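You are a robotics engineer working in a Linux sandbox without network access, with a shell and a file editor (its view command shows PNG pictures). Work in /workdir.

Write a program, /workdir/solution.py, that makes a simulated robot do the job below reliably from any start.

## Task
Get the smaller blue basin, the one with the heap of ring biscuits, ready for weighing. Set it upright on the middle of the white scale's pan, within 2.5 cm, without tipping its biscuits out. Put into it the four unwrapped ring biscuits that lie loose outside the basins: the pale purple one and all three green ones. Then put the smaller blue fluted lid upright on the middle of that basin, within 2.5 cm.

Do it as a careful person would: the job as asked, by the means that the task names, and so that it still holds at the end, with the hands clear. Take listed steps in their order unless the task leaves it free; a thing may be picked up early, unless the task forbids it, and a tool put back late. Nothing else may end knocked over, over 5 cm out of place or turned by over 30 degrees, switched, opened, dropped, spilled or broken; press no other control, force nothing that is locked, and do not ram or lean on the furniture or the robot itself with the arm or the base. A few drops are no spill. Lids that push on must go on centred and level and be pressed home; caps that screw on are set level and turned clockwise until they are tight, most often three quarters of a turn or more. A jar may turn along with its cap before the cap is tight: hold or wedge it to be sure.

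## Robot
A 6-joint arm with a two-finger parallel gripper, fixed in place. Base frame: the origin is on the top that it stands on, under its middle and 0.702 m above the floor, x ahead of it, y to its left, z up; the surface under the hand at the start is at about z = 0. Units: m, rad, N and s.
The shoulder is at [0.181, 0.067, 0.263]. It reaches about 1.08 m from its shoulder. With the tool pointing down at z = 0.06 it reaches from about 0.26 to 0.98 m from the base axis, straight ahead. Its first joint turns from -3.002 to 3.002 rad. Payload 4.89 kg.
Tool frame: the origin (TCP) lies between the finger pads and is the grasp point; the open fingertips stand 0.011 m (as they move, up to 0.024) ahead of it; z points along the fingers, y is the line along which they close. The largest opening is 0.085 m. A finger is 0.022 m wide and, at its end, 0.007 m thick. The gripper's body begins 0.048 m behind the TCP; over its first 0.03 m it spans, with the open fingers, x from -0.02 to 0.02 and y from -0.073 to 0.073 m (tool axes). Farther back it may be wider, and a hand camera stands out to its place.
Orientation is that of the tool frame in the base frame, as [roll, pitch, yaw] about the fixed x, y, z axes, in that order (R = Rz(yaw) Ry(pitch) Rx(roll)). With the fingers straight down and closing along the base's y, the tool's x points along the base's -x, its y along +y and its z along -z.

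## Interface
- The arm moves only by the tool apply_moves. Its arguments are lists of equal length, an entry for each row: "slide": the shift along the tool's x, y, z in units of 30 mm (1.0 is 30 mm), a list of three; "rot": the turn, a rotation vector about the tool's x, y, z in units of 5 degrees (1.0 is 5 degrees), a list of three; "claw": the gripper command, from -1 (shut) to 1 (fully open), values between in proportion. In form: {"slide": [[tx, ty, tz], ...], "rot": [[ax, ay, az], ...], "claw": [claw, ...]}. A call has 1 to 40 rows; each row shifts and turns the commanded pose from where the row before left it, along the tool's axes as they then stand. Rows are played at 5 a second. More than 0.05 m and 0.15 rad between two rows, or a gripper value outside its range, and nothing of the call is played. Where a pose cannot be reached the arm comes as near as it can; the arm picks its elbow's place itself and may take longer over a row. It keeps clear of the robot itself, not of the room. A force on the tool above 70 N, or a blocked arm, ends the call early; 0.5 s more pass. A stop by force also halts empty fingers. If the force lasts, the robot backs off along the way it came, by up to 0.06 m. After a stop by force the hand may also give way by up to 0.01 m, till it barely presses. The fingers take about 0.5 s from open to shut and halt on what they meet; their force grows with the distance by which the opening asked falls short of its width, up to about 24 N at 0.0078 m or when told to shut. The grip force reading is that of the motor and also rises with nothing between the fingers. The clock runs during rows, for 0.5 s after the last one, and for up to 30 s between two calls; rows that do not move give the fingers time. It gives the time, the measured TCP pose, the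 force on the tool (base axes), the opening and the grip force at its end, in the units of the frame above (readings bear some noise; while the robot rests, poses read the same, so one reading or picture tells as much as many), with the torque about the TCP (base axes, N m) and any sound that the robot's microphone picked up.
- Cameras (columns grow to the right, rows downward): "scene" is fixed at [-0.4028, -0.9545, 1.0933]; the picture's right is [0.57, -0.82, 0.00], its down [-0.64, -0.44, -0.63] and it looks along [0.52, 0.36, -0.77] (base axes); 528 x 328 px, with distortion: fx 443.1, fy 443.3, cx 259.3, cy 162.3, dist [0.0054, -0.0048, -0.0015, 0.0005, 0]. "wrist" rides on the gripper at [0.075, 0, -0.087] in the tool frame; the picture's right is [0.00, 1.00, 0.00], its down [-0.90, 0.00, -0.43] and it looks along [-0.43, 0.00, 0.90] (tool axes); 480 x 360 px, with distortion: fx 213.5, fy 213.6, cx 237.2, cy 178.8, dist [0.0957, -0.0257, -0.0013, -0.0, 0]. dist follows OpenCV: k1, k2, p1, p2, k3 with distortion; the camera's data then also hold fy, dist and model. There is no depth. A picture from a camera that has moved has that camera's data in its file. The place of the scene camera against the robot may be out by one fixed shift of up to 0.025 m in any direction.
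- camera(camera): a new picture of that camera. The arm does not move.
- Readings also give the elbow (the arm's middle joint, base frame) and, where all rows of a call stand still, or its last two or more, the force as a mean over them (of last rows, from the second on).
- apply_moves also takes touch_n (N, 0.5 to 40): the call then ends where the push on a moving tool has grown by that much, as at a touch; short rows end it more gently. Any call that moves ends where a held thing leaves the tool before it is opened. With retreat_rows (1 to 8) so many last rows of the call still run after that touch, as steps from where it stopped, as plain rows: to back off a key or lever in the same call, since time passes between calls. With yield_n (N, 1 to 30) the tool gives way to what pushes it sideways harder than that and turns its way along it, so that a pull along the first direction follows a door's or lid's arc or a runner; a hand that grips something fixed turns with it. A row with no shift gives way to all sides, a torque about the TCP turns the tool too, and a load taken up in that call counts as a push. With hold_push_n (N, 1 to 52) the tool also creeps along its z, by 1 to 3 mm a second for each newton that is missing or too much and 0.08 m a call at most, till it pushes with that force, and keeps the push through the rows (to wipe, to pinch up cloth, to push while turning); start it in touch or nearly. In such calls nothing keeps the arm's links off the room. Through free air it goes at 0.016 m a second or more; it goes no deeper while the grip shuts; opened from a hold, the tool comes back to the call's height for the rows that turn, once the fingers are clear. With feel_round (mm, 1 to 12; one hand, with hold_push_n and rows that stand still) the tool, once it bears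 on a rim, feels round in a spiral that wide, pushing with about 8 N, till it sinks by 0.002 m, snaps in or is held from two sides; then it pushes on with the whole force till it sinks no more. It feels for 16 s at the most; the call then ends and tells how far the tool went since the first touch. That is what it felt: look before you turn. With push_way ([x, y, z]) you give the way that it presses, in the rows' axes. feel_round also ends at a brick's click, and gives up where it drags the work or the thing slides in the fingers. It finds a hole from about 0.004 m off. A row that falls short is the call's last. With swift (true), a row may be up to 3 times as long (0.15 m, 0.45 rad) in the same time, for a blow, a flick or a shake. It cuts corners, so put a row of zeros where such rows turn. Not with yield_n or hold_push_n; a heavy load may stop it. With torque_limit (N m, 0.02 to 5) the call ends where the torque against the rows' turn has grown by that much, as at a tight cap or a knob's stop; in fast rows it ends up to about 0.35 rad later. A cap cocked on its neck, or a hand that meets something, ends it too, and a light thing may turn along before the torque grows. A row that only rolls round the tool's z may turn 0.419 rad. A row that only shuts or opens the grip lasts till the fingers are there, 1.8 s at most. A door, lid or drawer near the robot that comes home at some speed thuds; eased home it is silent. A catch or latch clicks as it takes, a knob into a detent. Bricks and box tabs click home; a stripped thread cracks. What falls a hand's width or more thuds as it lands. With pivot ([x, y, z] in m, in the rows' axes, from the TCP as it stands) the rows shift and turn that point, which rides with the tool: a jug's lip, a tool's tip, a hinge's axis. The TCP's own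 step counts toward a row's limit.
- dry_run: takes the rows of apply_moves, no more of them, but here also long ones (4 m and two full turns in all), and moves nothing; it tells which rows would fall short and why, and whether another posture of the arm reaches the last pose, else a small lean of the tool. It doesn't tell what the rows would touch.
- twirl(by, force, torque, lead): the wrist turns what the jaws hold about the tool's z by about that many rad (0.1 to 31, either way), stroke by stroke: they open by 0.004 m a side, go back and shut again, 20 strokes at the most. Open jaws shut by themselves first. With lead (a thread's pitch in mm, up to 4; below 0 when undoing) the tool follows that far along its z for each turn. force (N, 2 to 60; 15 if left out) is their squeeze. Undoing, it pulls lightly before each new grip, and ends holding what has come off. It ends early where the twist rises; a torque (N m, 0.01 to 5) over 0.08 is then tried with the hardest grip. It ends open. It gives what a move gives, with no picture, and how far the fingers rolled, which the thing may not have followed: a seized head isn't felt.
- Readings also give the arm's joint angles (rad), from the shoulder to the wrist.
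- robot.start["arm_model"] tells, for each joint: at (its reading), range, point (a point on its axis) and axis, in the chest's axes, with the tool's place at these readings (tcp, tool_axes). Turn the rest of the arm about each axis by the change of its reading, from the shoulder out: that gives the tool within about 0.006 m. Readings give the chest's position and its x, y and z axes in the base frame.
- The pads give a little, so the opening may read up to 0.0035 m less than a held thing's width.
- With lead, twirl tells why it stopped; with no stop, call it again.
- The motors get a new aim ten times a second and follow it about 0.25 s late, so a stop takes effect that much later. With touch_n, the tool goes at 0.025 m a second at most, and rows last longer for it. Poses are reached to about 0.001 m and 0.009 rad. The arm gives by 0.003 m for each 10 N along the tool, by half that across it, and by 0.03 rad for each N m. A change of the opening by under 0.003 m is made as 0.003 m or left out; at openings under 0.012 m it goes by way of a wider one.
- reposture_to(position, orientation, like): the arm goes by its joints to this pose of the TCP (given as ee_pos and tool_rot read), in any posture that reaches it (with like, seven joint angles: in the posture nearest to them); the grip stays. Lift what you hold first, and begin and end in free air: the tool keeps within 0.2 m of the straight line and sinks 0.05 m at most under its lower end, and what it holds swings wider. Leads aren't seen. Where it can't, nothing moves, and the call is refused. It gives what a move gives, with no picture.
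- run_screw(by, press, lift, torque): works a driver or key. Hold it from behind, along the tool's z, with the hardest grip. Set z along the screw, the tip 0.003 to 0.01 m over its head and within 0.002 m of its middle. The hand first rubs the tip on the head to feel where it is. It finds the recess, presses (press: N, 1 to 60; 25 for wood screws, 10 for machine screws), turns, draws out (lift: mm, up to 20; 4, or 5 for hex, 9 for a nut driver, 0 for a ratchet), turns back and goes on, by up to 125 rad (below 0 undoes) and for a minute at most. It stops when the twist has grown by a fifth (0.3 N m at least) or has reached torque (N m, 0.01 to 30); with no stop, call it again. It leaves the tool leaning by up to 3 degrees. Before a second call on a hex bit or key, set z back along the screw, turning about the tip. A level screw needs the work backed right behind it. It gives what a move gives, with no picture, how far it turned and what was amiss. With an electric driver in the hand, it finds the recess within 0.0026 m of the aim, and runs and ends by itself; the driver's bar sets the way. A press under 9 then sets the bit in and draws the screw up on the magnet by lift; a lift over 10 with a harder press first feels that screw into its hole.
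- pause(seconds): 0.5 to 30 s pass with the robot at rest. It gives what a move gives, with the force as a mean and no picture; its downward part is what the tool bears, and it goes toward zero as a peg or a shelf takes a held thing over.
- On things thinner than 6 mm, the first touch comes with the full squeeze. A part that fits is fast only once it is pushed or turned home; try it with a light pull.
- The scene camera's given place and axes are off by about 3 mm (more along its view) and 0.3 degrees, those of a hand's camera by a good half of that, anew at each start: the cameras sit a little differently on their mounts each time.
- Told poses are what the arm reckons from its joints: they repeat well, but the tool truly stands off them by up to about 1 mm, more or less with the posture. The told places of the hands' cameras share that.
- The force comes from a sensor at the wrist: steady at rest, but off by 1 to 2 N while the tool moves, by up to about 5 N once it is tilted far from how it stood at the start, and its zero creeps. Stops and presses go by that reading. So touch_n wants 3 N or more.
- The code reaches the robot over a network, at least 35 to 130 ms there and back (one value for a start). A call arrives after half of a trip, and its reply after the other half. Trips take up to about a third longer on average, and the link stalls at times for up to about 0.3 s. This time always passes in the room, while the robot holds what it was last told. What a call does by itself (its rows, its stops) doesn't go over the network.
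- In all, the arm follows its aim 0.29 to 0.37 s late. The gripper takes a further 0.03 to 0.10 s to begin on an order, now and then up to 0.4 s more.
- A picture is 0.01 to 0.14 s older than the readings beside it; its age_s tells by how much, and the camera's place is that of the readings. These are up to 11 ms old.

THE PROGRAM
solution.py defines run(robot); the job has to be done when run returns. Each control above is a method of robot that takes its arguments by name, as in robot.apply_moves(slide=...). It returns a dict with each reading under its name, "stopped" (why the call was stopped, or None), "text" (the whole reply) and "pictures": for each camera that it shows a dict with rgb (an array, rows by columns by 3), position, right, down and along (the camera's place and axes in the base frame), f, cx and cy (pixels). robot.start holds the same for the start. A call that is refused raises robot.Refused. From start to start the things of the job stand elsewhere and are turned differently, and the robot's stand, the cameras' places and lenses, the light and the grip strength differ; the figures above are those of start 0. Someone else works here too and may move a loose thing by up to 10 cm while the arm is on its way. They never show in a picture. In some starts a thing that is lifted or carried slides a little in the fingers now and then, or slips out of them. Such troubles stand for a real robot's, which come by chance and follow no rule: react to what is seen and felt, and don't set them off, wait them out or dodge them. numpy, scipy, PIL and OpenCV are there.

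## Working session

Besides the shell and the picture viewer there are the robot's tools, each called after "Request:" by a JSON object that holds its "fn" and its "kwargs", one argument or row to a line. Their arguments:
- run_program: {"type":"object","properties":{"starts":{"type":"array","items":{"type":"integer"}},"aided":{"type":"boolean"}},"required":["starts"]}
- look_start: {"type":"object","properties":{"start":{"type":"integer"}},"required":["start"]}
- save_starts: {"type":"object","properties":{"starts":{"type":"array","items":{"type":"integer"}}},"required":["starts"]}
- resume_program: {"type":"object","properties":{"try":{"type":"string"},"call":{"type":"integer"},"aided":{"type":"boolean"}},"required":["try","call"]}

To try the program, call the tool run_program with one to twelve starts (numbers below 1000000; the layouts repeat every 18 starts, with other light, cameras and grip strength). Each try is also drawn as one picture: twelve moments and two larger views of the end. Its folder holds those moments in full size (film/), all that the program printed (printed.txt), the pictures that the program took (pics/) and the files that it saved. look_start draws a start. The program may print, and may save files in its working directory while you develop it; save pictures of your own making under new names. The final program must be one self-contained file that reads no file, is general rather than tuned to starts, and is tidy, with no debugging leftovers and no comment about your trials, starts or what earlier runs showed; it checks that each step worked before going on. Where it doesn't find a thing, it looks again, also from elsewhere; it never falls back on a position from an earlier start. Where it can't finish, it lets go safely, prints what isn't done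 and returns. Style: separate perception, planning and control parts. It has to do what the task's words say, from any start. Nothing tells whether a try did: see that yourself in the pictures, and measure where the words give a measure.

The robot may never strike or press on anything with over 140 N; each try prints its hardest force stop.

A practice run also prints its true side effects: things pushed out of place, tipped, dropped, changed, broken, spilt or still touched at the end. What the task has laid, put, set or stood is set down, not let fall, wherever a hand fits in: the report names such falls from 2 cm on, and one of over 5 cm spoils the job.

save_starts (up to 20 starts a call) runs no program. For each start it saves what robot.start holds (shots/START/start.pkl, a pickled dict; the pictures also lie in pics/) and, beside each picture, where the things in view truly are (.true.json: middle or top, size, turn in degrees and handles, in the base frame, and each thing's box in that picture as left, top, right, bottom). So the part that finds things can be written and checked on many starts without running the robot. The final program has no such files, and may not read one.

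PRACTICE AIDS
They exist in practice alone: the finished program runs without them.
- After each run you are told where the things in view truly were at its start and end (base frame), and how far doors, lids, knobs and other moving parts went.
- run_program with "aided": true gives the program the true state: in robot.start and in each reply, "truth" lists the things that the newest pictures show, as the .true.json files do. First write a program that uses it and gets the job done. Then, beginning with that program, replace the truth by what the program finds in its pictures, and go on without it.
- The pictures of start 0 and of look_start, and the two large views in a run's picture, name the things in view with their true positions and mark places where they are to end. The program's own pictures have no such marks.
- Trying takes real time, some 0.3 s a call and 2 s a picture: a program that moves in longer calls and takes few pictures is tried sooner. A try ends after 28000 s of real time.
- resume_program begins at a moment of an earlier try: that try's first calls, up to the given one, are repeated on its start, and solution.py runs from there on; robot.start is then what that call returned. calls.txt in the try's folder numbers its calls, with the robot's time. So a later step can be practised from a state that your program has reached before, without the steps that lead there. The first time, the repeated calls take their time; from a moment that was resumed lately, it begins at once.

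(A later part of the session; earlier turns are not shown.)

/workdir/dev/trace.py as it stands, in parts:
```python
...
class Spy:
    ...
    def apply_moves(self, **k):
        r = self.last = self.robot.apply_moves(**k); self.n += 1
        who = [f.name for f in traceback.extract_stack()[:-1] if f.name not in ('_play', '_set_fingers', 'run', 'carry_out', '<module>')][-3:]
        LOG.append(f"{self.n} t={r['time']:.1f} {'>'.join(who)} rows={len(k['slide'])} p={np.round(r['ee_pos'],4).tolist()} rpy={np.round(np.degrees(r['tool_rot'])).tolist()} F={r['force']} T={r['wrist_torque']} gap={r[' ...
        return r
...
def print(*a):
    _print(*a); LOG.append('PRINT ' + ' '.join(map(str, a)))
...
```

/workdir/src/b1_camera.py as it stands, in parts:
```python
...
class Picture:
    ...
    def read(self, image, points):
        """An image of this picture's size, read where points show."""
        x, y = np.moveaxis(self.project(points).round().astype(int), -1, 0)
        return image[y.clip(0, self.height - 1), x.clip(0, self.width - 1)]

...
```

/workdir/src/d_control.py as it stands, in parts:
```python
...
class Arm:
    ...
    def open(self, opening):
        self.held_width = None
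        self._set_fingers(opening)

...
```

```bash
cd /workdir && grep -l "fingers stopped at\|gap=0.03.* left the tool" runs/01[5-9]*/log.txt runs/02*/log.txt; grep -h "grip_gently" runs/01[5-7]*/log.txt | sed 's/.*gap=/gap=/' | awk -F'sq=' '$2+0>12' | head; grep -B6 -A2 "slipped\|fingers stopped" runs/016_start{30,36,43,44,47}/log.txt | grep -A3 "sq=1[5-9]" | cut -c1-240 | head
cat > solution.py <<'E'
import numpy as np
def run(robot):
    def go(mm, rows=2):
        r = robot.apply_moves(slide=[[0,0,0]]*rows, rot=[[0,0,0]]*rows, claw=[2*mm/85-1]*rows)
        print(mm, r['finger_gap'], r['finger_force'], r['force'], (r['stopped'] or '')[:40], r.get('sound',''))
        return r
    print(robot.start['finger_gap'])
    for mm in [37, 36, 35.5, 35, 34.5, 34, 33.5, 33, 32.5, 32, 31.5, 31, 30.5, 30, 29, 28]:
        go(mm + 4); r = go(mm)
        if 'left' in (r['stopped'] or '') or r['finger_gap'] < 0.034: break
E
```

```text
runs/016_start43/log.txt
runs/022_start57/log.txt
runs/023_start53/log.txt
gap=0.0339 sq=12.6  
gap=0.0355 sq=19.1  
runs/016_start43/log.txt-78 t=122.6 carry_>carry>follow rows=10 p=[0.4158, -0.3333, 0.1645] rpy=[-175.0, -2.0, 84.0] F=[0.6, 1.1, 0.5] T=[-0.16, 0.08, 0.01] gap=0.0355 sq=18.3  
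runs/016_start43/log.txt-79 t=125.2 carry_>carry>follow rows=10 p=[0.438, -0.4566, 0.1576] rpy=[-173.0, 0.0, 62.0] F=[0.5, 0.5, 1.0] T=[-0.1, 0.06, 0.02] gap=0.0355 sq=18.7  
runs/016_start43/log.txt-80 picture wrist ['lay_ring_in_basin', 'glance', 'picture']
runs/016_start43/log.txt-   confirm basin (0.6s): [ 0.4775 -0.4578  0.0432] yaw -118.7 tilt 0.0 match 0.96 err [-2.5  0.2  0.2] dyaw 0.3
runs/016_start43/log.txt-81 t=127.6 lay_ring_in_basin>go>follow rows=5 p=[0.4385, -0.4558, 0.1068] rpy=[-173.0, 0.0, 61.0] F=[0.3, 0.5, 1.0] T=[-0.07, 0.05, 0.02] gap=0.0355 sq=18.9  
runs/016_start43/log.txt-82 t=131.2 _add_ring>lay_ring_in_basin>feel_toward rows=20 p=[0.4378, -0.4557, 0.0811] rpy=[-173.0, -0.0, 62.0] F=[0.5, 0.9, 2.5] T=[-0.09, 0.1, 0.02] gap=0.032 sq=0.1 stopped in row 14: the held thing left the tool
runs/016_start43/log.txt:PRINT Looking again, as what was held slipped out of the fingers.
runs/016_start43/log.txt-83 t=132.5 _draw_back>_release>open rows=2 p=[0.4377, -0.456, 0.0821] rpy=[-173.0, -0.0, 62.0] F=[-0.1, 0.8, 3.2] T=[-0.13, 0.02, 0.01] gap=0.044 sq=0.1  
```

Request:
{"fn": "resume_program", "kwargs": {
  "try": "023_start53",
  "call": 211,
  "aided": true
}}

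```text
start 53: the program ran to its end; ended at 354 s after 24 calls; force stops 0; side effects: biscuit broken; bit~0/7 is still touched; picture: runs/024_start53/film.png
truly, at the start (base frame, m): small serving basin middle [0.414, -0.442, 0.034], turned 135.0 degrees; scale pan top [0.195, -0.836, 0.043], turned 16.0 degrees; ring biscuit middle [0.526, -0.502, 0.007], turned 136.0 degrees; ring biscuit middle [0.687, -0.593, 0.008], turned 130.0 degrees; ring biscuit middle [0.004, -0.689, 0.014], turned 103.0 degrees; ring biscuit middle [0.472, -0.569, 0.008], turned -54.0 degrees; small fluted lid middle [0.371, -0.766, 0.028], turned 132.0 degrees; ring biscuit middle [0.412, -0.465, 0.03], turned 149.0 degrees; ring biscuit middle [0.384, -0.439, 0.026], turned -145.0 degrees; ring biscuit middle [0.455, -0.439, 0.025], turned 81.0 degrees; ring biscuit middle [0.352, -0.462, 0.019], turned -38.0 degrees; ring biscuit middle [0.43, -0.45, 0.017], turned -118.0 degrees; ring biscuit middle [0.396, -0.488, 0.011], turned -28.0 degrees; ring biscuit middle [0.37, -0.448, 0.011], turned 32.0 degrees; ring biscuit middle [0.404, -0.433, 0.011], turned -74.0 degrees; ring biscuit middle [0.464, -0.424, 0.011], turned 129.0 degrees
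truly, at the end (base frame, m): small serving basin middle [0.195, -0.83, 0.077], turned -167.0 degrees; scale pan top [0.195, -0.836, 0.043], turned 16.0 degrees; ring biscuit middle [0.223, -0.82, 0.059], turned 125.0 degrees; ring biscuit middle [-14.248, 3.925, -60.694], turned 134.0 degrees; ring biscuit middle [0.227, -0.862, 0.06], turned 0.0 degrees; ring biscuit middle [0.167, -0.801, 0.062], turned -127.0 degrees; small fluted lid middle [0.371, -0.766, 0.028], turned 132.0 degrees; food box middle [0.813, -0.7, 0.03], turned -135.0 degrees; lid middle [0.813, -0.7, 0.059], turned -135.0 degrees; full carrier bag middle [0.55, -0.688, 0.029], turned 123.0 degrees; four-ring packet middle [0.442, -0.657, 0.012], turned 128.0 degrees; sample packet middle [0.768, -0.845, 0.009], turned 155.0 degrees
truly, parts that move: wallet flap turns from 0 (shut) to 175 (open) degrees: -0 at the start, -0 to -0 on the way, -0 at the end; scale tare key slides from 0 (shut) to 2 (open) mm: -0 at the start, -0 to -0 on the way, -0 at the end
0.0563
41 0.0416 0.1 [-0.5, -0.1, -0.7]  
37 0.0374 0.0 [-0.5, 0.0, -0.6]  
40 0.0403 0.1 [-0.5, 0.0, -0.7]  
36 0.0364 0.0 [-0.6, -0.3, -0.9]  
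39.5 0.0395 0.0 [-0.5, -0.1, -0.8]  
35.5 0.036 1.4 [-0.6, -0.1, -1.0]  
39 0.0388 0.1 [-0.5, -0.2, -0.6]  
35 0.036 3.4 [-0.5, -0.3, -0.7]  
38.5 0.0388 0.0 [-0.5, 0.0, -0.7]  
34.5 0.036 3.8 [-0.6, -0.1, -1.0]  
38 0.0388 0.1 [-0.6, 0.0, -0.9]  
34 0.036 7.0 [-0.6, 0.1, -1.1]  
37.5 0.0385 0.1 [-0.5, 0.0, -1.0]  
33.5 0.036 8.1 [-0.6, 0.3, -0.8]  
37 0.036 8.2 [-0.3, 0.5, -0.7]  
33 0.036 11.5 [-0.4, 0.1, -0.9]  
36.5 0.036 11.6 [-0.2, 0.2, -0.7]  
32.5 0.036 11.8 [-0.6, 0.0, -0.9]  
36 0.036 12.3 [-0.5, 0.2, -0.8]  
32 0.036 16.9 [-0.5, 0.0, -1.0]  
35.5 0.036 0.1 [-0.3, 0.1, -1.4]  
31.5 0.036 17.9 [-0.5, 0.0, -0.8]  
35 0.036 3.2 [-0.5, -0.1, -0.9]  
31 0.0297 0.1 [-0.2, -0.4, -1.0] stopped in row 2: the held thing left th
```

```bash
cd /workdir && cat > solution.py <<'E'
import numpy as np
def run(robot):
    def go(mm, rows=2):
        r = robot.apply_moves(slide=[[0,0,0]]*rows, rot=[[0,0,0]]*rows, claw=[2*mm/85-1]*rows)
        return r
    for k in range(12):
        a = go(40); r = go(35)
        print(a['finger_gap'], r['finger_gap'], r['finger_force'], r['force'], (r['stopped'] or '')[:40], r.get('sound',''))
        if 'left' in (r['stopped'] or '') or r['finger_force'] < 0.5: print(r['text']); break
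E
```

```text
(no output)
```

Request:
{"fn": "resume_program", "kwargs": {
  "try": "023_start53",
  "call": 211
}}

```text
start 53: the program ran to its end; ended at 355 s after 24 calls; force stops 0; side effects: biscuit is still touched; picture: runs/025_start53/film.png
truly, at the start (base frame, m): small serving basin middle [0.414, -0.442, 0.034], turned 135.0 degrees; scale pan top [0.195, -0.836, 0.043], turned 16.0 degrees; ring biscuit middle [0.526, -0.502, 0.007], turned 136.0 degrees; ring biscuit middle [0.687, -0.593, 0.008], turned 130.0 degrees; ring biscuit middle [0.004, -0.689, 0.014], turned 103.0 degrees; ring biscuit middle [0.472, -0.569, 0.008], turned -54.0 degrees; small fluted lid middle [0.371, -0.766, 0.028], turned 132.0 degrees; ring biscuit middle [0.412, -0.465, 0.03], turned 149.0 degrees; ring biscuit middle [0.384, -0.439, 0.026], turned -145.0 degrees; ring biscuit middle [0.455, -0.439, 0.025], turned 81.0 degrees; ring biscuit middle [0.352, -0.462, 0.019], turned -38.0 degrees; ring biscuit middle [0.43, -0.45, 0.017], turned -118.0 degrees; ring biscuit middle [0.396, -0.488, 0.011], turned -28.0 degrees; ring biscuit middle [0.37, -0.448, 0.011], turned 32.0 degrees; ring biscuit middle [0.404, -0.433, 0.011], turned -74.0 degrees; ring biscuit middle [0.464, -0.424, 0.011], turned 129.0 degrees
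truly, at the end (base frame, m): small serving basin middle [0.195, -0.83, 0.077], turned -167.0 degrees; scale pan top [0.195, -0.836, 0.043], turned 16.0 degrees; ring biscuit middle [0.223, -0.82, 0.059], turned 125.0 degrees; ring biscuit middle [0.687, -0.594, 0.008], turned 131.0 degrees; ring biscuit middle [0.227, -0.862, 0.06], turned 0.0 degrees; ring biscuit middle [0.167, -0.801, 0.062], turned -127.0 degrees; small fluted lid middle [0.371, -0.766, 0.028], turned 132.0 degrees; food box middle [0.813, -0.7, 0.03], turned -135.0 degrees; lid middle [0.813, -0.7, 0.059], turned -135.0 degrees; full carrier bag middle [0.55, -0.688, 0.029], turned 123.0 degrees; four-ring packet middle [0.442, -0.657, 0.012], turned 128.0 degrees; sample packet middle [0.768, -0.845, 0.009], turned 155.0 degrees
0.0403 0.0364 2.3 [-0.5, 0.0, -0.6]  
0.0399 0.0364 3.7 [-0.6, 0.0, -0.7]  
0.0399 0.0364 3.7 [-0.8, -0.2, -0.9]  
0.0399 0.0364 4.1 [-0.7, -0.3, -0.7]  
0.0399 0.0364 4.1 [-0.9, -0.2, -0.6]  
0.0399 0.0364 3.7 [-0.5, -0.2, -0.7]  
0.0399 0.0364 4.0 [-0.7, -0.3, -0.7]  
0.0399 0.0364 3.9 [-0.7, -0.1, -0.8]  
0.0399 0.0364 3.5 [-0.6, 0.0, -0.9]  
0.0399 0.0364 4.5 [-0.8, -0.2, -0.9]  
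0.0399 0.0364 3.8 [-0.8, -0.9, -0.8]  
0.0399 0.0364 4.4 [-0.6, -0.8, -1.1]
```

```bash
cd /workdir && cat > solution.py <<'E'
def run(robot):
    print(robot.start['text'][:900])
E
```

```text
(no output)
```

Request:
{"fn": "resume_program", "kwargs": {
  "try": "023_start53",
  "call": 213
}}

```text
start 53: the program ran to its end; ended at 328 s after 0 calls; force stops 0; side effects: biscuit broken; picture: runs/026_start53/film.png
truly, at the start (base frame, m): small serving basin middle [0.414, -0.442, 0.034], turned 135.0 degrees; scale pan top [0.195, -0.836, 0.043], turned 16.0 degrees; ring biscuit middle [0.526, -0.502, 0.007], turned 136.0 degrees; ring biscuit middle [0.687, -0.593, 0.008], turned 130.0 degrees; ring biscuit middle [0.004, -0.689, 0.014], turned 103.0 degrees; ring biscuit middle [0.472, -0.569, 0.008], turned -54.0 degrees; small fluted lid middle [0.371, -0.766, 0.028], turned 132.0 degrees; ring biscuit middle [0.412, -0.465, 0.03], turned 149.0 degrees; ring biscuit middle [0.384, -0.439, 0.026], turned -145.0 degrees; ring biscuit middle [0.455, -0.439, 0.025], turned 81.0 degrees; ring biscuit middle [0.352, -0.462, 0.019], turned -38.0 degrees; ring biscuit middle [0.43, -0.45, 0.017], turned -118.0 degrees; ring biscuit middle [0.396, -0.488, 0.011], turned -28.0 degrees; ring biscuit middle [0.37, -0.448, 0.011], turned 32.0 degrees; ring biscuit middle [0.404, -0.433, 0.011], turned -74.0 degrees; ring biscuit middle [0.464, -0.424, 0.011], turned 129.0 degrees
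truly, at the end (base frame, m): small serving basin middle [0.195, -0.83, 0.077], turned -167.0 degrees; scale pan top [0.195, -0.836, 0.043], turned 16.0 degrees; ring biscuit middle [0.223, -0.82, 0.059], turned 125.0 degrees; ring biscuit middle [-14.248, 3.925, -60.694], turned 131.0 degrees; ring biscuit middle [0.227, -0.862, 0.06], turned 0.0 degrees; ring biscuit middle [0.167, -0.801, 0.062], turned -127.0 degrees; small fluted lid middle [0.371, -0.766, 0.028], turned 132.0 degrees; food box middle [0.813, -0.7, 0.03], turned -135.0 degrees; lid middle [0.813, -0.7, 0.059], turned -135.0 degrees; full carrier bag middle [0.55, -0.688, 0.029], turned 123.0 degrees; four-ring packet middle [0.442, -0.657, 0.012], turned 128.0 degrees; sample packet middle [0.768, -0.845, 0.009], turned 155.0 degrees
time: 328.1
ee_pos: [0.6868, -0.5945, 0.0248]
tool_rot: [3.138, 0.002, 0.523]
force: [-0.6, 0.1, -0.1]
mean force: [-0.54, -0.02, -0.57]
wrist_torque: [0.0, -0.11, -0.01]
finger_gap: 0.0347
finger_force: 0.0
joint angles: [-0.915, 1.183, 0.0, 0.799, 1.986, 1.573, 1.703]
elbow: [0.3061, -0.3068, 0.4241]
joints allow a turn about the tool's z of: [1.222, -4.712]
chest position: [-0.0001, -0.0, 0.263]
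chest axes: [[1.0, 0.0, 0.0], [0.0, 1.0, 0.0], [0.0, 0.0, 1.0]]
heard: crash
stopped in row 2: the held thing left the tool; the commanded pose is now the measured one
```

```bash
cd /workdir && cat > dev/exp_break.py <<'E'
import numpy as np, time
def run(robot):
    rng = np.random.default_rng(SEED)
    def go(mm, slide=(0,0,0), rot=0, rows=2):
        return robot.apply_moves(slide=[[s/30 for s in slide]]+[[0,0,0]]*(rows-1), rot=[[0,0,rot/5]]+[[0,0,0]]*(rows-1), claw=[2*mm/85-1]*rows)
    at = np.zeros(3); out = []
    for k in range(N):
        if k:
            go(OPEN); new = np.array([rng.uniform(-1.5,1.5), rng.uniform(-1.5,1.5), rng.uniform(-10,10)])
            go(OPEN, (*(new-at)[:2], 0), (new-at)[2]); at = new
        time.sleep(rng.uniform(0, 0.1) * (k > 0))
        r = go(SHUT); out.append(r['finger_force'])
        if 'crash' in r['text'] or 'left' in (r['stopped'] or ''):
            print('BROKE at', k, at, r['finger_gap']); break
    print(len(out), 'closings; squeeze', np.percentile(out, [0, 10, 50, 90, 100]), out[:5])
E
cp dev/exp_break.py solution.py; echo "SEED, N, OPEN, SHUT = 1, 150, 40, 35" >> solution.py
```

```text
(no output)
```

Request:
{"fn": "resume_program", "kwargs": {
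  "try": "023_start53",
  "call": 212
}}

```text
start 53: the program ran to its end; ended at 328 s after 1 calls; force stops 0; side effects: biscuit broken; picture: runs/027_start53/film.png
truly, at the start (base frame, m): small serving basin middle [0.414, -0.442, 0.034], turned 135.0 degrees; scale pan top [0.195, -0.836, 0.043], turned 16.0 degrees; ring biscuit middle [0.526, -0.502, 0.007], turned 136.0 degrees; ring biscuit middle [0.687, -0.593, 0.008], turned 130.0 degrees; ring biscuit middle [0.004, -0.689, 0.014], turned 103.0 degrees; ring biscuit middle [0.472, -0.569, 0.008], turned -54.0 degrees; small fluted lid middle [0.371, -0.766, 0.028], turned 132.0 degrees; ring biscuit middle [0.412, -0.465, 0.03], turned 149.0 degrees; ring biscuit middle [0.384, -0.439, 0.026], turned -145.0 degrees; ring biscuit middle [0.455, -0.439, 0.025], turned 81.0 degrees; ring biscuit middle [0.352, -0.462, 0.019], turned -38.0 degrees; ring biscuit middle [0.43, -0.45, 0.017], turned -118.0 degrees; ring biscuit middle [0.396, -0.488, 0.011], turned -28.0 degrees; ring biscuit middle [0.37, -0.448, 0.011], turned 32.0 degrees; ring biscuit middle [0.404, -0.433, 0.011], turned -74.0 degrees; ring biscuit middle [0.464, -0.424, 0.011], turned 129.0 degrees
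truly, at the end (base frame, m): small serving basin middle [0.195, -0.83, 0.077], turned -167.0 degrees; scale pan top [0.195, -0.836, 0.043], turned 16.0 degrees; ring biscuit middle [0.223, -0.82, 0.059], turned 125.0 degrees; ring biscuit middle [-14.248, 3.925, -60.694], turned 131.0 degrees; ring biscuit middle [0.227, -0.862, 0.06], turned 0.0 degrees; ring biscuit middle [0.167, -0.801, 0.062], turned -127.0 degrees; small fluted lid middle [0.371, -0.766, 0.028], turned 132.0 degrees; food box middle [0.813, -0.7, 0.03], turned -135.0 degrees; lid middle [0.813, -0.7, 0.059], turned -135.0 degrees; full carrier bag middle [0.55, -0.688, 0.029], turned 123.0 degrees; four-ring packet middle [0.442, -0.657, 0.012], turned 128.0 degrees; sample packet middle [0.768, -0.845, 0.009], turned 155.0 degrees
BROKE at 0 [0. 0. 0.] 0.0347
1 closings; squeeze [0.1 0.1 0.1 0.1 0.1] [0.1]
```

```bash
cd /workdir && cp dev/exp_break.py solution.py; sed -i 's/time.sleep(rng.uniform(0, 0.1) \* (k > 0))/time.sleep(rng.uniform(0, 0.1) if k else 0.35)/' solution.py; echo "SEED, N, OPEN, SHUT = 1, 150, 40, 35" >> solution.py
```

```text
(no output)
```

Request:
{"fn": "resume_program", "kwargs": {
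  "try": "023_start53",
  "call": 212
}}

```text
start 53: the program ran to its end; ended at 328 s after 1 calls; force stops 0; side effects: biscuit broken; picture: runs/028_start53/film.png
truly, at the start (base frame, m): small serving basin middle [0.414, -0.442, 0.034], turned 135.0 degrees; scale pan top [0.195, -0.836, 0.043], turned 16.0 degrees; ring biscuit middle [0.526, -0.502, 0.007], turned 136.0 degrees; ring biscuit middle [0.687, -0.593, 0.008], turned 130.0 degrees; ring biscuit middle [0.004, -0.689, 0.014], turned 103.0 degrees; ring biscuit middle [0.472, -0.569, 0.008], turned -54.0 degrees; small fluted lid middle [0.371, -0.766, 0.028], turned 132.0 degrees; ring biscuit middle [0.412, -0.465, 0.03], turned 149.0 degrees; ring biscuit middle [0.384, -0.439, 0.026], turned -145.0 degrees; ring biscuit middle [0.455, -0.439, 0.025], turned 81.0 degrees; ring biscuit middle [0.352, -0.462, 0.019], turned -38.0 degrees; ring biscuit middle [0.43, -0.45, 0.017], turned -118.0 degrees; ring biscuit middle [0.396, -0.488, 0.011], turned -28.0 degrees; ring biscuit middle [0.37, -0.448, 0.011], turned 32.0 degrees; ring biscuit middle [0.404, -0.433, 0.011], turned -74.0 degrees; ring biscuit middle [0.464, -0.424, 0.011], turned 129.0 degrees
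truly, at the end (base frame, m): small serving basin middle [0.195, -0.83, 0.077], turned -167.0 degrees; scale pan top [0.195, -0.836, 0.043], turned 16.0 degrees; ring biscuit middle [0.223, -0.82, 0.059], turned 125.0 degrees; ring biscuit middle [-14.248, 3.925, -60.694], turned 131.0 degrees; ring biscuit middle [0.227, -0.862, 0.06], turned 0.0 degrees; ring biscuit middle [0.167, -0.801, 0.062], turned -127.0 degrees; small fluted lid middle [0.371, -0.766, 0.028], turned 132.0 degrees; food box middle [0.813, -0.7, 0.03], turned -135.0 degrees; lid middle [0.813, -0.7, 0.059], turned -135.0 degrees; full carrier bag middle [0.55, -0.688, 0.029], turned 123.0 degrees; four-ring packet middle [0.442, -0.657, 0.012], turned 128.0 degrees; sample packet middle [0.768, -0.845, 0.009], turned 155.0 degrees
BROKE at 0 [0. 0. 0.] 0.0347
1 closings; squeeze [0.1 0.1 0.1 0.1 0.1] [0.1]
```

```bash
cd /workdir && cat > solution.py <<'E'
import numpy as np
def run(robot):
    def go(mm, rows=2):
        r = robot.apply_moves(slide=[[0,0,0]]*rows, rot=[[0,0,0]]*rows, claw=[2*mm/85-1]*rows)
        print(mm, r['time'], r['ee_pos'], r['finger_gap'], r['finger_force'], r['force'], (r['stopped'] or '')[:40])
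        return r
    print(robot.start['ee_pos'], robot.start['finger_gap'])
    for mm in [37, 40, 35, 40, 35]:
        go(mm)
E
```

```text
(no output)
```

Request:
{"fn": "resume_program", "kwargs": {
  "try": "023_start53",
  "call": 212
}}

```text
start 53: the program ran to its end; ended at 333 s after 5 calls; force stops 0; side effects: biscuit is still touched; picture: runs/029_start53/film.png
truly, at the start (base frame, m): small serving basin middle [0.414, -0.442, 0.034], turned 135.0 degrees; scale pan top [0.195, -0.836, 0.043], turned 16.0 degrees; ring biscuit middle [0.526, -0.502, 0.007], turned 136.0 degrees; ring biscuit middle [0.687, -0.593, 0.008], turned 130.0 degrees; ring biscuit middle [0.004, -0.689, 0.014], turned 103.0 degrees; ring biscuit middle [0.472, -0.569, 0.008], turned -54.0 degrees; small fluted lid middle [0.371, -0.766, 0.028], turned 132.0 degrees; ring biscuit middle [0.412, -0.465, 0.03], turned 149.0 degrees; ring biscuit middle [0.384, -0.439, 0.026], turned -145.0 degrees; ring biscuit middle [0.455, -0.439, 0.025], turned 81.0 degrees; ring biscuit middle [0.352, -0.462, 0.019], turned -38.0 degrees; ring biscuit middle [0.43, -0.45, 0.017], turned -118.0 degrees; ring biscuit middle [0.396, -0.488, 0.011], turned -28.0 degrees; ring biscuit middle [0.37, -0.448, 0.011], turned 32.0 degrees; ring biscuit middle [0.404, -0.433, 0.011], turned -74.0 degrees; ring biscuit middle [0.464, -0.424, 0.011], turned 129.0 degrees
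truly, at the end (base frame, m): small serving basin middle [0.195, -0.83, 0.077], turned -167.0 degrees; scale pan top [0.195, -0.836, 0.043], turned 16.0 degrees; ring biscuit middle [0.223, -0.82, 0.059], turned 125.0 degrees; ring biscuit middle [0.687, -0.594, 0.008], turned 131.0 degrees; ring biscuit middle [0.227, -0.862, 0.06], turned 0.0 degrees; ring biscuit middle [0.167, -0.801, 0.062], turned -127.0 degrees; small fluted lid middle [0.371, -0.766, 0.028], turned 132.0 degrees; food box middle [0.813, -0.7, 0.03], turned -135.0 degrees; lid middle [0.813, -0.7, 0.059], turned -135.0 degrees; full carrier bag middle [0.55, -0.688, 0.029], turned 123.0 degrees; four-ring packet middle [0.442, -0.657, 0.012], turned 128.0 degrees; sample packet middle [0.768, -0.845, 0.009], turned 155.0 degrees
[0.6867, -0.5943, 0.0254] 0.0403
37 327.8 [0.6867, -0.5943, 0.0254] 0.0374 0.0 [-0.5, 0.1, -0.6] 
40 328.9 [0.6867, -0.5942, 0.0254] 0.0403 0.1 [-0.3, -0.1, -1.0] 
35 330.2 [0.6867, -0.5943, 0.0254] 0.0364 2.4 [-0.7, -0.1, -0.9] 
40 331.5 [0.6867, -0.5942, 0.0253] 0.0399 0.0 [-0.5, -0.2, -0.6] 
35 332.5 [0.6867, -0.5943, 0.0254] 0.0364 3.8 [-0.5, -0.1, -0.7]
```

```bash
cd /workdir && cp dev/exp_break.py solution.py; sed -i 's/        if k:$/        if True:/' solution.py; echo "SEED, N, OPEN, SHUT = 1, 300, 40, 35" >> solution.py
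```

```text
(no output)
```

Request:
{"fn": "resume_program", "kwargs": {
  "try": "023_start53",
  "call": 212
}}

```text
start 53: the program crashed; ended at 340 s after 11 calls; force stops 0; side effects: none; picture: runs/030_start53/film.png
truly, at the start (base frame, m): small serving basin middle [0.414, -0.442, 0.034], turned 135.0 degrees; scale pan top [0.195, -0.836, 0.043], turned 16.0 degrees; ring biscuit middle [0.526, -0.502, 0.007], turned 136.0 degrees; ring biscuit middle [0.687, -0.593, 0.008], turned 130.0 degrees; ring biscuit middle [0.004, -0.689, 0.014], turned 103.0 degrees; ring biscuit middle [0.472, -0.569, 0.008], turned -54.0 degrees; small fluted lid middle [0.371, -0.766, 0.028], turned 132.0 degrees; ring biscuit middle [0.412, -0.465, 0.03], turned 149.0 degrees; ring biscuit middle [0.384, -0.439, 0.026], turned -145.0 degrees; ring biscuit middle [0.455, -0.439, 0.025], turned 81.0 degrees; ring biscuit middle [0.352, -0.462, 0.019], turned -38.0 degrees; ring biscuit middle [0.43, -0.45, 0.017], turned -118.0 degrees; ring biscuit middle [0.396, -0.488, 0.011], turned -28.0 degrees; ring biscuit middle [0.37, -0.448, 0.011], turned 32.0 degrees; ring biscuit middle [0.404, -0.433, 0.011], turned -74.0 degrees; ring biscuit middle [0.464, -0.424, 0.011], turned 129.0 degrees
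truly, at the end (base frame, m): small serving basin middle [0.195, -0.83, 0.077], turned -167.0 degrees; scale pan top [0.195, -0.836, 0.043], turned 16.0 degrees; ring biscuit middle [0.223, -0.82, 0.059], turned 125.0 degrees; ring biscuit middle [0.687, -0.593, 0.008], turned 130.0 degrees; ring biscuit middle [0.227, -0.862, 0.06], turned 0.0 degrees; ring biscuit middle [0.167, -0.801, 0.062], turned -127.0 degrees; small fluted lid middle [0.371, -0.766, 0.028], turned 132.0 degrees; food box middle [0.813, -0.7, 0.03], turned -135.0 degrees; lid middle [0.813, -0.7, 0.059], turned -135.0 degrees; full carrier bag middle [0.55, -0.688, 0.029], turned 123.0 degrees; four-ring packet middle [0.442, -0.657, 0.012], turned 128.0 degrees; sample packet middle [0.768, -0.845, 0.009], turned 155.0 degrees
Traceback (most recent call last):
  File "solution.py", line 10, in run
    go(OPEN, (*(new-at)[:2], 0), (new-at)[2]); at = new
    ~~^^^^^^^^^^^^^^^^^^^^^^^^^^^^^^^^^^^^^^^
  File "solution.py", line 5, in go
    return robot.apply_moves(slide=[[s/30 for s in slide]]+[[0,0,0]]*(rows-1), rot=[[0,0,rot/5]]+[[0,0,0]]*(rows-1), claw=[2*mm/85-1]*rows)
           ~~~~~~~~~~~~~~~~~^^^^^^^^^^^^^^^^^^^^^^^^^^^^^^^^^^^^^^^^^^^^^^^^^^^^^^^^^^^^^^^^^^^^^^^^^^^^^^^^^^^^^^^^^^^^^^^^^^^^^^^^^^^^^^^
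Refused: row 1 steps farther than a row can; nothing moved
```

```bash
cd /workdir && sed -i 's/rng.uniform(-10,10)/rng.uniform(-4,4)/; s/        if k:$/        if True:/' dev/exp_break.py; cp dev/exp_break.py solution.py; echo "SEED, N, OPEN, SHUT = 1, 300, 40, 35" >> solution.py
```

```text
(no output)
```

Request:
{"fn": "resume_program", "kwargs": {
  "try": "023_start53",
  "call": 212
}}

```text
start 53: the program ran to its end; ended at 330 s after 3 calls; force stops 0; side effects: biscuit broken; picture: runs/031_start53/film.png
truly, at the start (base frame, m): small serving basin middle [0.414, -0.442, 0.034], turned 135.0 degrees; scale pan top [0.195, -0.836, 0.043], turned 16.0 degrees; ring biscuit middle [0.526, -0.502, 0.007], turned 136.0 degrees; ring biscuit middle [0.687, -0.593, 0.008], turned 130.0 degrees; ring biscuit middle [0.004, -0.689, 0.014], turned 103.0 degrees; ring biscuit middle [0.472, -0.569, 0.008], turned -54.0 degrees; small fluted lid middle [0.371, -0.766, 0.028], turned 132.0 degrees; ring biscuit middle [0.412, -0.465, 0.03], turned 149.0 degrees; ring biscuit middle [0.384, -0.439, 0.026], turned -145.0 degrees; ring biscuit middle [0.455, -0.439, 0.025], turned 81.0 degrees; ring biscuit middle [0.352, -0.462, 0.019], turned -38.0 degrees; ring biscuit middle [0.43, -0.45, 0.017], turned -118.0 degrees; ring biscuit middle [0.396, -0.488, 0.011], turned -28.0 degrees; ring biscuit middle [0.37, -0.448, 0.011], turned 32.0 degrees; ring biscuit middle [0.404, -0.433, 0.011], turned -74.0 degrees; ring biscuit middle [0.464, -0.424, 0.011], turned 129.0 degrees
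truly, at the end (base frame, m): small serving basin middle [0.195, -0.83, 0.077], turned -167.0 degrees; scale pan top [0.195, -0.836, 0.043], turned 16.0 degrees; ring biscuit middle [0.223, -0.82, 0.059], turned 125.0 degrees; ring biscuit middle [-14.248, 3.925, -60.694], turned 131.0 degrees; ring biscuit middle [0.227, -0.862, 0.06], turned 0.0 degrees; ring biscuit middle [0.167, -0.801, 0.062], turned -127.0 degrees; small fluted lid middle [0.371, -0.766, 0.028], turned 132.0 degrees; food box middle [0.813, -0.7, 0.03], turned -135.0 degrees; lid middle [0.813, -0.7, 0.059], turned -135.0 degrees; full carrier bag middle [0.55, -0.688, 0.029], turned 123.0 degrees; four-ring packet middle [0.442, -0.657, 0.012], turned 128.0 degrees; sample packet middle [0.768, -0.845, 0.009], turned 155.0 degrees
BROKE at 0 [ 0.03546487  1.35139109 -2.8467231 ] 0.0353
1 closings; squeeze [1. 1. 1. 1. 1.] [1.0]
```

```bash
cd /workdir && sed -i 's/^    at = np.zeros(3); out = \[\]/    at = np.zeros(3); out = []; go(37); go(40); go(35)/' dev/exp_break.py; cp dev/exp_break.py solution.py; echo "SEED, N, OPEN, SHUT = 1, 200, 40, 35" >> solution.py
```

```text
(no output)
```

Request:
{"fn": "resume_program", "kwargs": {
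  "try": "023_start53",
  "call": 212
}}

```text
start 53: the program ran to its end; ended at 557 s after 192 calls; force stops 0; side effects: biscuit broken; picture: runs/032_start53/film.png
truly, at the start (base frame, m): small serving basin middle [0.414, -0.442, 0.034], turned 135.0 degrees; scale pan top [0.195, -0.836, 0.043], turned 16.0 degrees; ring biscuit middle [0.526, -0.502, 0.007], turned 136.0 degrees; ring biscuit middle [0.687, -0.593, 0.008], turned 130.0 degrees; ring biscuit middle [0.004, -0.689, 0.014], turned 103.0 degrees; ring biscuit middle [0.472, -0.569, 0.008], turned -54.0 degrees; small fluted lid middle [0.371, -0.766, 0.028], turned 132.0 degrees; ring biscuit middle [0.412, -0.465, 0.03], turned 149.0 degrees; ring biscuit middle [0.384, -0.439, 0.026], turned -145.0 degrees; ring biscuit middle [0.455, -0.439, 0.025], turned 81.0 degrees; ring biscuit middle [0.352, -0.462, 0.019], turned -38.0 degrees; ring biscuit middle [0.43, -0.45, 0.017], turned -118.0 degrees; ring biscuit middle [0.396, -0.488, 0.011], turned -28.0 degrees; ring biscuit middle [0.37, -0.448, 0.011], turned 32.0 degrees; ring biscuit middle [0.404, -0.433, 0.011], turned -74.0 degrees; ring biscuit middle [0.464, -0.424, 0.011], turned 129.0 degrees
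truly, at the end (base frame, m): small serving basin middle [0.195, -0.83, 0.077], turned -167.0 degrees; scale pan top [0.195, -0.836, 0.043], turned 16.0 degrees; ring biscuit middle [0.223, -0.82, 0.059], turned 125.0 degrees; ring biscuit middle [-14.248, 3.925, -60.694], turned 135.0 degrees; ring biscuit middle [0.227, -0.862, 0.06], turned 0.0 degrees; ring biscuit middle [0.167, -0.801, 0.062], turned -127.0 degrees; small fluted lid middle [0.371, -0.766, 0.028], turned 132.0 degrees; food box middle [0.813, -0.7, 0.03], turned -135.0 degrees; lid middle [0.813, -0.7, 0.059], turned -135.0 degrees; full carrier bag middle [0.55, -0.688, 0.029], turned 123.0 degrees; four-ring packet middle [0.442, -0.657, 0.012], turned 128.0 degrees; sample packet middle [0.768, -0.845, 0.009], turned 155.0 degrees
BROKE at 62 [0.72283336 0.45201729 0.85206473] 0.0357
63 closings; squeeze [0.   0.5  3.   3.98 5.4 ] [4.0, 2.4, 1.0, 3.8, 0.5]
```

```bash
cd /workdir && cat > dev/exp_break.py <<'E'
import numpy as np, time
def run(robot):
    rng = np.random.default_rng(SEED); Z = [0, 0, 0]
    def play(mms, slides=None, rots=None):
        return robot.apply_moves(slide=slides or [Z]*len(mms), rot=rots or [Z]*len(mms), claw=[2*m/85-1 for m in mms])
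    at = np.zeros(3); out = []; play([37, 37])
    for k in range(N):
        new = np.array([rng.uniform(-1.2,1.2), rng.uniform(-1.2,1.2), rng.uniform(-15,15)])
        d = new - at; c, s = np.cos(np.radians(at[2])), np.sin(np.radians(at[2]))
        play([OPEN]*6, [Z, [(c*d[0]+s*d[1])/30, (c*d[1]-s*d[0])/30, 0]]+[Z]*4, [Z, Z]+[[0,0,d[2]/10]]*2+[Z]*2); at = new
        for mms in SHUT:
            r = play(mms)
            if 'crash' in r['text']:
                print('BROKE at', k, mms, at, r['finger_gap'], r['stopped']); break
        else:
            out.append(r['finger_force']); continue
        break
    print(len(out), 'closings; squeeze', np.percentile(out or [0], [0, 10, 50, 90, 100]))
E
cp dev/exp_break.py solution.py; echo "SEED, N, OPEN, SHUT = 2, 200, 56, [[34, 34]]" >> solution.py
```

```text
(no output)
```

Request:
{"fn": "resume_program", "kwargs": {
  "try": "023_start53",
  "call": 212
}}

```text
start 53: the program ran to its end; ended at 1016 s after 401 calls; force stops 0; side effects: biscuit is still touched; picture: runs/033_start53/film.png
truly, at the start (base frame, m): small serving basin middle [0.414, -0.442, 0.034], turned 135.0 degrees; scale pan top [0.195, -0.836, 0.043], turned 16.0 degrees; ring biscuit middle [0.526, -0.502, 0.007], turned 136.0 degrees; ring biscuit middle [0.687, -0.593, 0.008], turned 130.0 degrees; ring biscuit middle [0.004, -0.689, 0.014], turned 103.0 degrees; ring biscuit middle [0.472, -0.569, 0.008], turned -54.0 degrees; small fluted lid middle [0.371, -0.766, 0.028], turned 132.0 degrees; ring biscuit middle [0.412, -0.465, 0.03], turned 149.0 degrees; ring biscuit middle [0.384, -0.439, 0.026], turned -145.0 degrees; ring biscuit middle [0.455, -0.439, 0.025], turned 81.0 degrees; ring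 biscuit middle [0.352, -0.462, 0.019], turned -38.0 degrees; ring biscuit middle [0.43, -0.45, 0.017], turned -118.0 degrees; ring biscuit middle [0.396, -0.488, 0.011], turned -28.0 degrees; ring biscuit middle [0.37, -0.448, 0.011], turned 32.0 degrees; ring biscuit middle [0.404, -0.433, 0.011], turned -74.0 degrees; ring biscuit middle [0.464, -0.424, 0.011], turned 129.0 degrees
truly, at the end (base frame, m): small serving basin middle [0.195, -0.83, 0.077], turned -167.0 degrees; scale pan top [0.195, -0.836, 0.043], turned 16.0 degrees; ring biscuit middle [0.223, -0.82, 0.059], turned 125.0 degrees; ring biscuit middle [0.687, -0.594, 0.008], turned 157.0 degrees; ring biscuit middle [0.227, -0.862, 0.06], turned 0.0 degrees; ring biscuit middle [0.167, -0.801, 0.062], turned -127.0 degrees; small fluted lid middle [0.371, -0.766, 0.028], turned 132.0 degrees; food box middle [0.813, -0.7, 0.03], turned -135.0 degrees; lid middle [0.813, -0.7, 0.059], turned -135.0 degrees; full carrier bag middle [0.55, -0.688, 0.029], turned 123.0 degrees; four-ring packet middle [0.442, -0.657, 0.012], turned 128.0 degrees; sample packet middle [0.768, -0.845, 0.009], turned 155.0 degrees
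200 closings; squeeze [ 4.   4.9  7.4  9.9 12.5]
```

```bash
cd /workdir && cp dev/exp_break.py solution.py; echo "SEED, N, OPEN, SHUT = 2, 200, 40.5, [[35, 35]]" >> solution.py
```

```text
(no output)
```

Request:
{"fn": "resume_program", "kwargs": {
  "try": "023_start53",
  "call": 212
}}

```text
start 53: the program ran to its end; ended at 331 s after 3 calls; force stops 0; side effects: biscuit broken; picture: runs/034_start53/film.png
truly, at the start (base frame, m): small serving basin middle [0.414, -0.442, 0.034], turned 135.0 degrees; scale pan top [0.195, -0.836, 0.043], turned 16.0 degrees; ring biscuit middle [0.526, -0.502, 0.007], turned 136.0 degrees; ring biscuit middle [0.687, -0.593, 0.008], turned 130.0 degrees; ring biscuit middle [0.004, -0.689, 0.014], turned 103.0 degrees; ring biscuit middle [0.472, -0.569, 0.008], turned -54.0 degrees; small fluted lid middle [0.371, -0.766, 0.028], turned 132.0 degrees; ring biscuit middle [0.412, -0.465, 0.03], turned 149.0 degrees; ring biscuit middle [0.384, -0.439, 0.026], turned -145.0 degrees; ring biscuit middle [0.455, -0.439, 0.025], turned 81.0 degrees; ring biscuit middle [0.352, -0.462, 0.019], turned -38.0 degrees; ring biscuit middle [0.43, -0.45, 0.017], turned -118.0 degrees; ring biscuit middle [0.396, -0.488, 0.011], turned -28.0 degrees; ring biscuit middle [0.37, -0.448, 0.011], turned 32.0 degrees; ring biscuit middle [0.404, -0.433, 0.011], turned -74.0 degrees; ring biscuit middle [0.464, -0.424, 0.011], turned 129.0 degrees
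truly, at the end (base frame, m): small serving basin middle [0.195, -0.83, 0.077], turned -167.0 degrees; scale pan top [0.195, -0.836, 0.043], turned 16.0 degrees; ring biscuit middle [0.223, -0.82, 0.059], turned 125.0 degrees; ring biscuit middle [-14.248, 3.925, -60.694], turned 130.0 degrees; ring biscuit middle [0.227, -0.862, 0.06], turned 0.0 degrees; ring biscuit middle [0.167, -0.801, 0.062], turned -127.0 degrees; small fluted lid middle [0.371, -0.766, 0.028], turned 132.0 degrees; lid middle [0.813, -0.7, 0.059], turned -135.0 degrees; full carrier bag middle [0.55, -0.688, 0.029], turned 123.0 degrees; four-ring packet middle [0.442, -0.657, 0.012], turned 128.0 degrees; sample packet middle [0.768, -0.845, 0.009], turned 155.0 degrees
BROKE at 0 [35, 35] [-0.57213088 -0.48362126  9.42677222] 0.0347 stopped in row 2: the held thing left the tool; the commanded pose is now the measured one
0 closings; squeeze [0. 0. 0. 0. 0.]
```

```bash
cd /workdir && cp dev/exp_break.py solution.py; echo "SEED, N, OPEN, SHUT = 2, 100, 56, [[35, 35]]" >> solution.py
```

```text
(no output)
```

Request:
{"fn": "resume_program", "kwargs": {
  "try": "023_start53",
  "call": 212
}}

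```text
start 53: the program ran to its end; ended at 331 s after 3 calls; force stops 0; side effects: biscuit broken; picture: runs/035_start53/film.png
truly, at the start (base frame, m): small serving basin middle [0.414, -0.442, 0.034], turned 135.0 degrees; scale pan top [0.195, -0.836, 0.043], turned 16.0 degrees; ring biscuit middle [0.526, -0.502, 0.007], turned 136.0 degrees; ring biscuit middle [0.687, -0.593, 0.008], turned 130.0 degrees; ring biscuit middle [0.004, -0.689, 0.014], turned 103.0 degrees; ring biscuit middle [0.472, -0.569, 0.008], turned -54.0 degrees; small fluted lid middle [0.371, -0.766, 0.028], turned 132.0 degrees; ring biscuit middle [0.412, -0.465, 0.03], turned 149.0 degrees; ring biscuit middle [0.384, -0.439, 0.026], turned -145.0 degrees; ring biscuit middle [0.455, -0.439, 0.025], turned 81.0 degrees; ring biscuit middle [0.352, -0.462, 0.019], turned -38.0 degrees; ring biscuit middle [0.43, -0.45, 0.017], turned -118.0 degrees; ring biscuit middle [0.396, -0.488, 0.011], turned -28.0 degrees; ring biscuit middle [0.37, -0.448, 0.011], turned 32.0 degrees; ring biscuit middle [0.404, -0.433, 0.011], turned -74.0 degrees; ring biscuit middle [0.464, -0.424, 0.011], turned 129.0 degrees
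truly, at the end (base frame, m): small serving basin middle [0.195, -0.83, 0.077], turned -167.0 degrees; scale pan top [0.195, -0.836, 0.043], turned 16.0 degrees; ring biscuit middle [0.223, -0.82, 0.059], turned 125.0 degrees; ring biscuit middle [-14.248, 3.925, -60.694], turned 130.0 degrees; ring biscuit middle [0.227, -0.862, 0.06], turned 0.0 degrees; ring biscuit middle [0.167, -0.801, 0.062], turned -127.0 degrees; small fluted lid middle [0.371, -0.766, 0.028], turned 132.0 degrees; lid middle [0.813, -0.7, 0.059], turned -135.0 degrees; full carrier bag middle [0.55, -0.688, 0.029], turned 123.0 degrees; four-ring packet middle [0.442, -0.657, 0.012], turned 128.0 degrees; sample packet middle [0.768, -0.845, 0.009], turned 155.0 degrees
BROKE at 0 [35, 35] [-0.57213088 -0.48362126  9.42677222] 0.0347 stopped in row 2: the held thing left the tool; the commanded pose is now the measured one
0 closings; squeeze [0. 0. 0. 0. 0.]
```

```bash
cd /workdir && python3 - <<'E'
s=open('dev/exp_break.py').read()
s=s.replace("        for mms in SHUT:\n","""        if NUDGE and k == 0:
            for d in (0.5, -0.5, -0.5, 0.5): r = play([OPEN]*7, [[0, d/30, 0]]*6+[Z]); print(r['force'], r['stopped'])
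        for mms in SHUT:
""")
open('dev/exp_break.py','w').write(s)
E
cp dev/exp_break.py solution.py; echo "SEED, N, OPEN, SHUT, NUDGE = 2, 120, 40.5, [[35, 35]], True" >> solution.py
```

```text
(no output)
```

Request:
{"fn": "resume_program", "kwargs": {
  "try": "023_start53",
  "call": 212
}}

```text
start 53: the program ran to its end; ended at 436 s after 63 calls; force stops 0; side effects: biscuit broken; picture: runs/036_start53/film.png
truly, at the start (base frame, m): small serving basin middle [0.414, -0.442, 0.034], turned 135.0 degrees; scale pan top [0.195, -0.836, 0.043], turned 16.0 degrees; ring biscuit middle [0.526, -0.502, 0.007], turned 136.0 degrees; ring biscuit middle [0.687, -0.593, 0.008], turned 130.0 degrees; ring biscuit middle [0.004, -0.689, 0.014], turned 103.0 degrees; ring biscuit middle [0.472, -0.569, 0.008], turned -54.0 degrees; small fluted lid middle [0.371, -0.766, 0.028], turned 132.0 degrees; ring biscuit middle [0.412, -0.465, 0.03], turned 149.0 degrees; ring biscuit middle [0.384, -0.439, 0.026], turned -145.0 degrees; ring biscuit middle [0.455, -0.439, 0.025], turned 81.0 degrees; ring biscuit middle [0.352, -0.462, 0.019], turned -38.0 degrees; ring biscuit middle [0.43, -0.45, 0.017], turned -118.0 degrees; ring biscuit middle [0.396, -0.488, 0.011], turned -28.0 degrees; ring biscuit middle [0.37, -0.448, 0.011], turned 32.0 degrees; ring biscuit middle [0.404, -0.433, 0.011], turned -74.0 degrees; ring biscuit middle [0.464, -0.424, 0.011], turned 129.0 degrees
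truly, at the end (base frame, m): small serving basin middle [0.195, -0.83, 0.077], turned -167.0 degrees; scale pan top [0.195, -0.836, 0.043], turned 16.0 degrees; ring biscuit middle [0.223, -0.82, 0.059], turned 125.0 degrees; ring biscuit middle [-14.248, 3.925, -60.694], turned 126.0 degrees; ring biscuit middle [0.227, -0.862, 0.06], turned 0.0 degrees; ring biscuit middle [0.167, -0.801, 0.062], turned -127.0 degrees; small fluted lid middle [0.371, -0.766, 0.028], turned 132.0 degrees; food box middle [0.813, -0.7, 0.03], turned -135.0 degrees; lid middle [0.813, -0.7, 0.059], turned -135.0 degrees; full carrier bag middle [0.55, -0.688, 0.029], turned 123.0 degrees; four-ring packet middle [0.442, -0.657, 0.012], turned 128.0 degrees; sample packet middle [0.768, -0.845, 0.009], turned 155.0 degrees
[-0.8, 0.2, -0.5] None
[-0.8, -0.4, -1.6] None
[-0.2, 0.4, -1.2] None
[-0.7, -0.2, -0.8] None
BROKE at 28 [35, 35] [ -1.16920538  -0.48809681 -14.70583953] 0.0336 stopped in row 2: the held thing left the tool; the commanded pose is now the measured one
28 closings; squeeze [0.6  1.37 3.95 5.76 6.1 ]
```

```bash
cd /workdir && cp dev/exp_break.py solution.py; echo "SEED, N, OPEN, SHUT, NUDGE = 2, 250, 40.5, [[35]], False" >> solution.py
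```

```text
(no output)
```

Request:
{"fn": "resume_program", "kwargs": {
  "try": "023_start53",
  "call": 212
}}

```text
start 53: the program ran to its end; ended at 331 s after 3 calls; force stops 0; side effects: biscuit broken; picture: runs/037_start53/film.png
truly, at the start (base frame, m): small serving basin middle [0.414, -0.442, 0.034], turned 135.0 degrees; scale pan top [0.195, -0.836, 0.043], turned 16.0 degrees; ring biscuit middle [0.526, -0.502, 0.007], turned 136.0 degrees; ring biscuit middle [0.687, -0.593, 0.008], turned 130.0 degrees; ring biscuit middle [0.004, -0.689, 0.014], turned 103.0 degrees; ring biscuit middle [0.472, -0.569, 0.008], turned -54.0 degrees; small fluted lid middle [0.371, -0.766, 0.028], turned 132.0 degrees; ring biscuit middle [0.412, -0.465, 0.03], turned 149.0 degrees; ring biscuit middle [0.384, -0.439, 0.026], turned -145.0 degrees; ring biscuit middle [0.455, -0.439, 0.025], turned 81.0 degrees; ring biscuit middle [0.352, -0.462, 0.019], turned -38.0 degrees; ring biscuit middle [0.43, -0.45, 0.017], turned -118.0 degrees; ring biscuit middle [0.396, -0.488, 0.011], turned -28.0 degrees; ring biscuit middle [0.37, -0.448, 0.011], turned 32.0 degrees; ring biscuit middle [0.404, -0.433, 0.011], turned -74.0 degrees; ring biscuit middle [0.464, -0.424, 0.011], turned 129.0 degrees
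truly, at the end (base frame, m): small serving basin middle [0.195, -0.83, 0.077], turned -167.0 degrees; scale pan top [0.195, -0.836, 0.043], turned 16.0 degrees; ring biscuit middle [0.223, -0.82, 0.059], turned 125.0 degrees; ring biscuit middle [-14.248, 3.925, -60.694], turned 130.0 degrees; ring biscuit middle [0.227, -0.862, 0.06], turned 0.0 degrees; ring biscuit middle [0.167, -0.801, 0.062], turned -127.0 degrees; small fluted lid middle [0.371, -0.766, 0.028], turned 132.0 degrees; lid middle [0.813, -0.7, 0.059], turned -135.0 degrees; full carrier bag middle [0.55, -0.688, 0.029], turned 123.0 degrees; four-ring packet middle [0.442, -0.657, 0.012], turned 128.0 degrees; sample packet middle [0.768, -0.845, 0.009], turned 155.0 degrees
BROKE at 0 [35] [-0.57213088 -0.48362126  9.42677222] 0.0347 stopped in row 1: the held thing left the tool; the commanded pose is now the measured one
0 closings; squeeze [0. 0. 0. 0. 0.]
```

```bash
cd /workdir && cp dev/exp_break.py solution.py; echo "SEED, N, OPEN, SHUT, NUDGE = 2, 200, 40.5, [[34.5, 34.5]], False" >> solution.py
```

```text
(no output)
```

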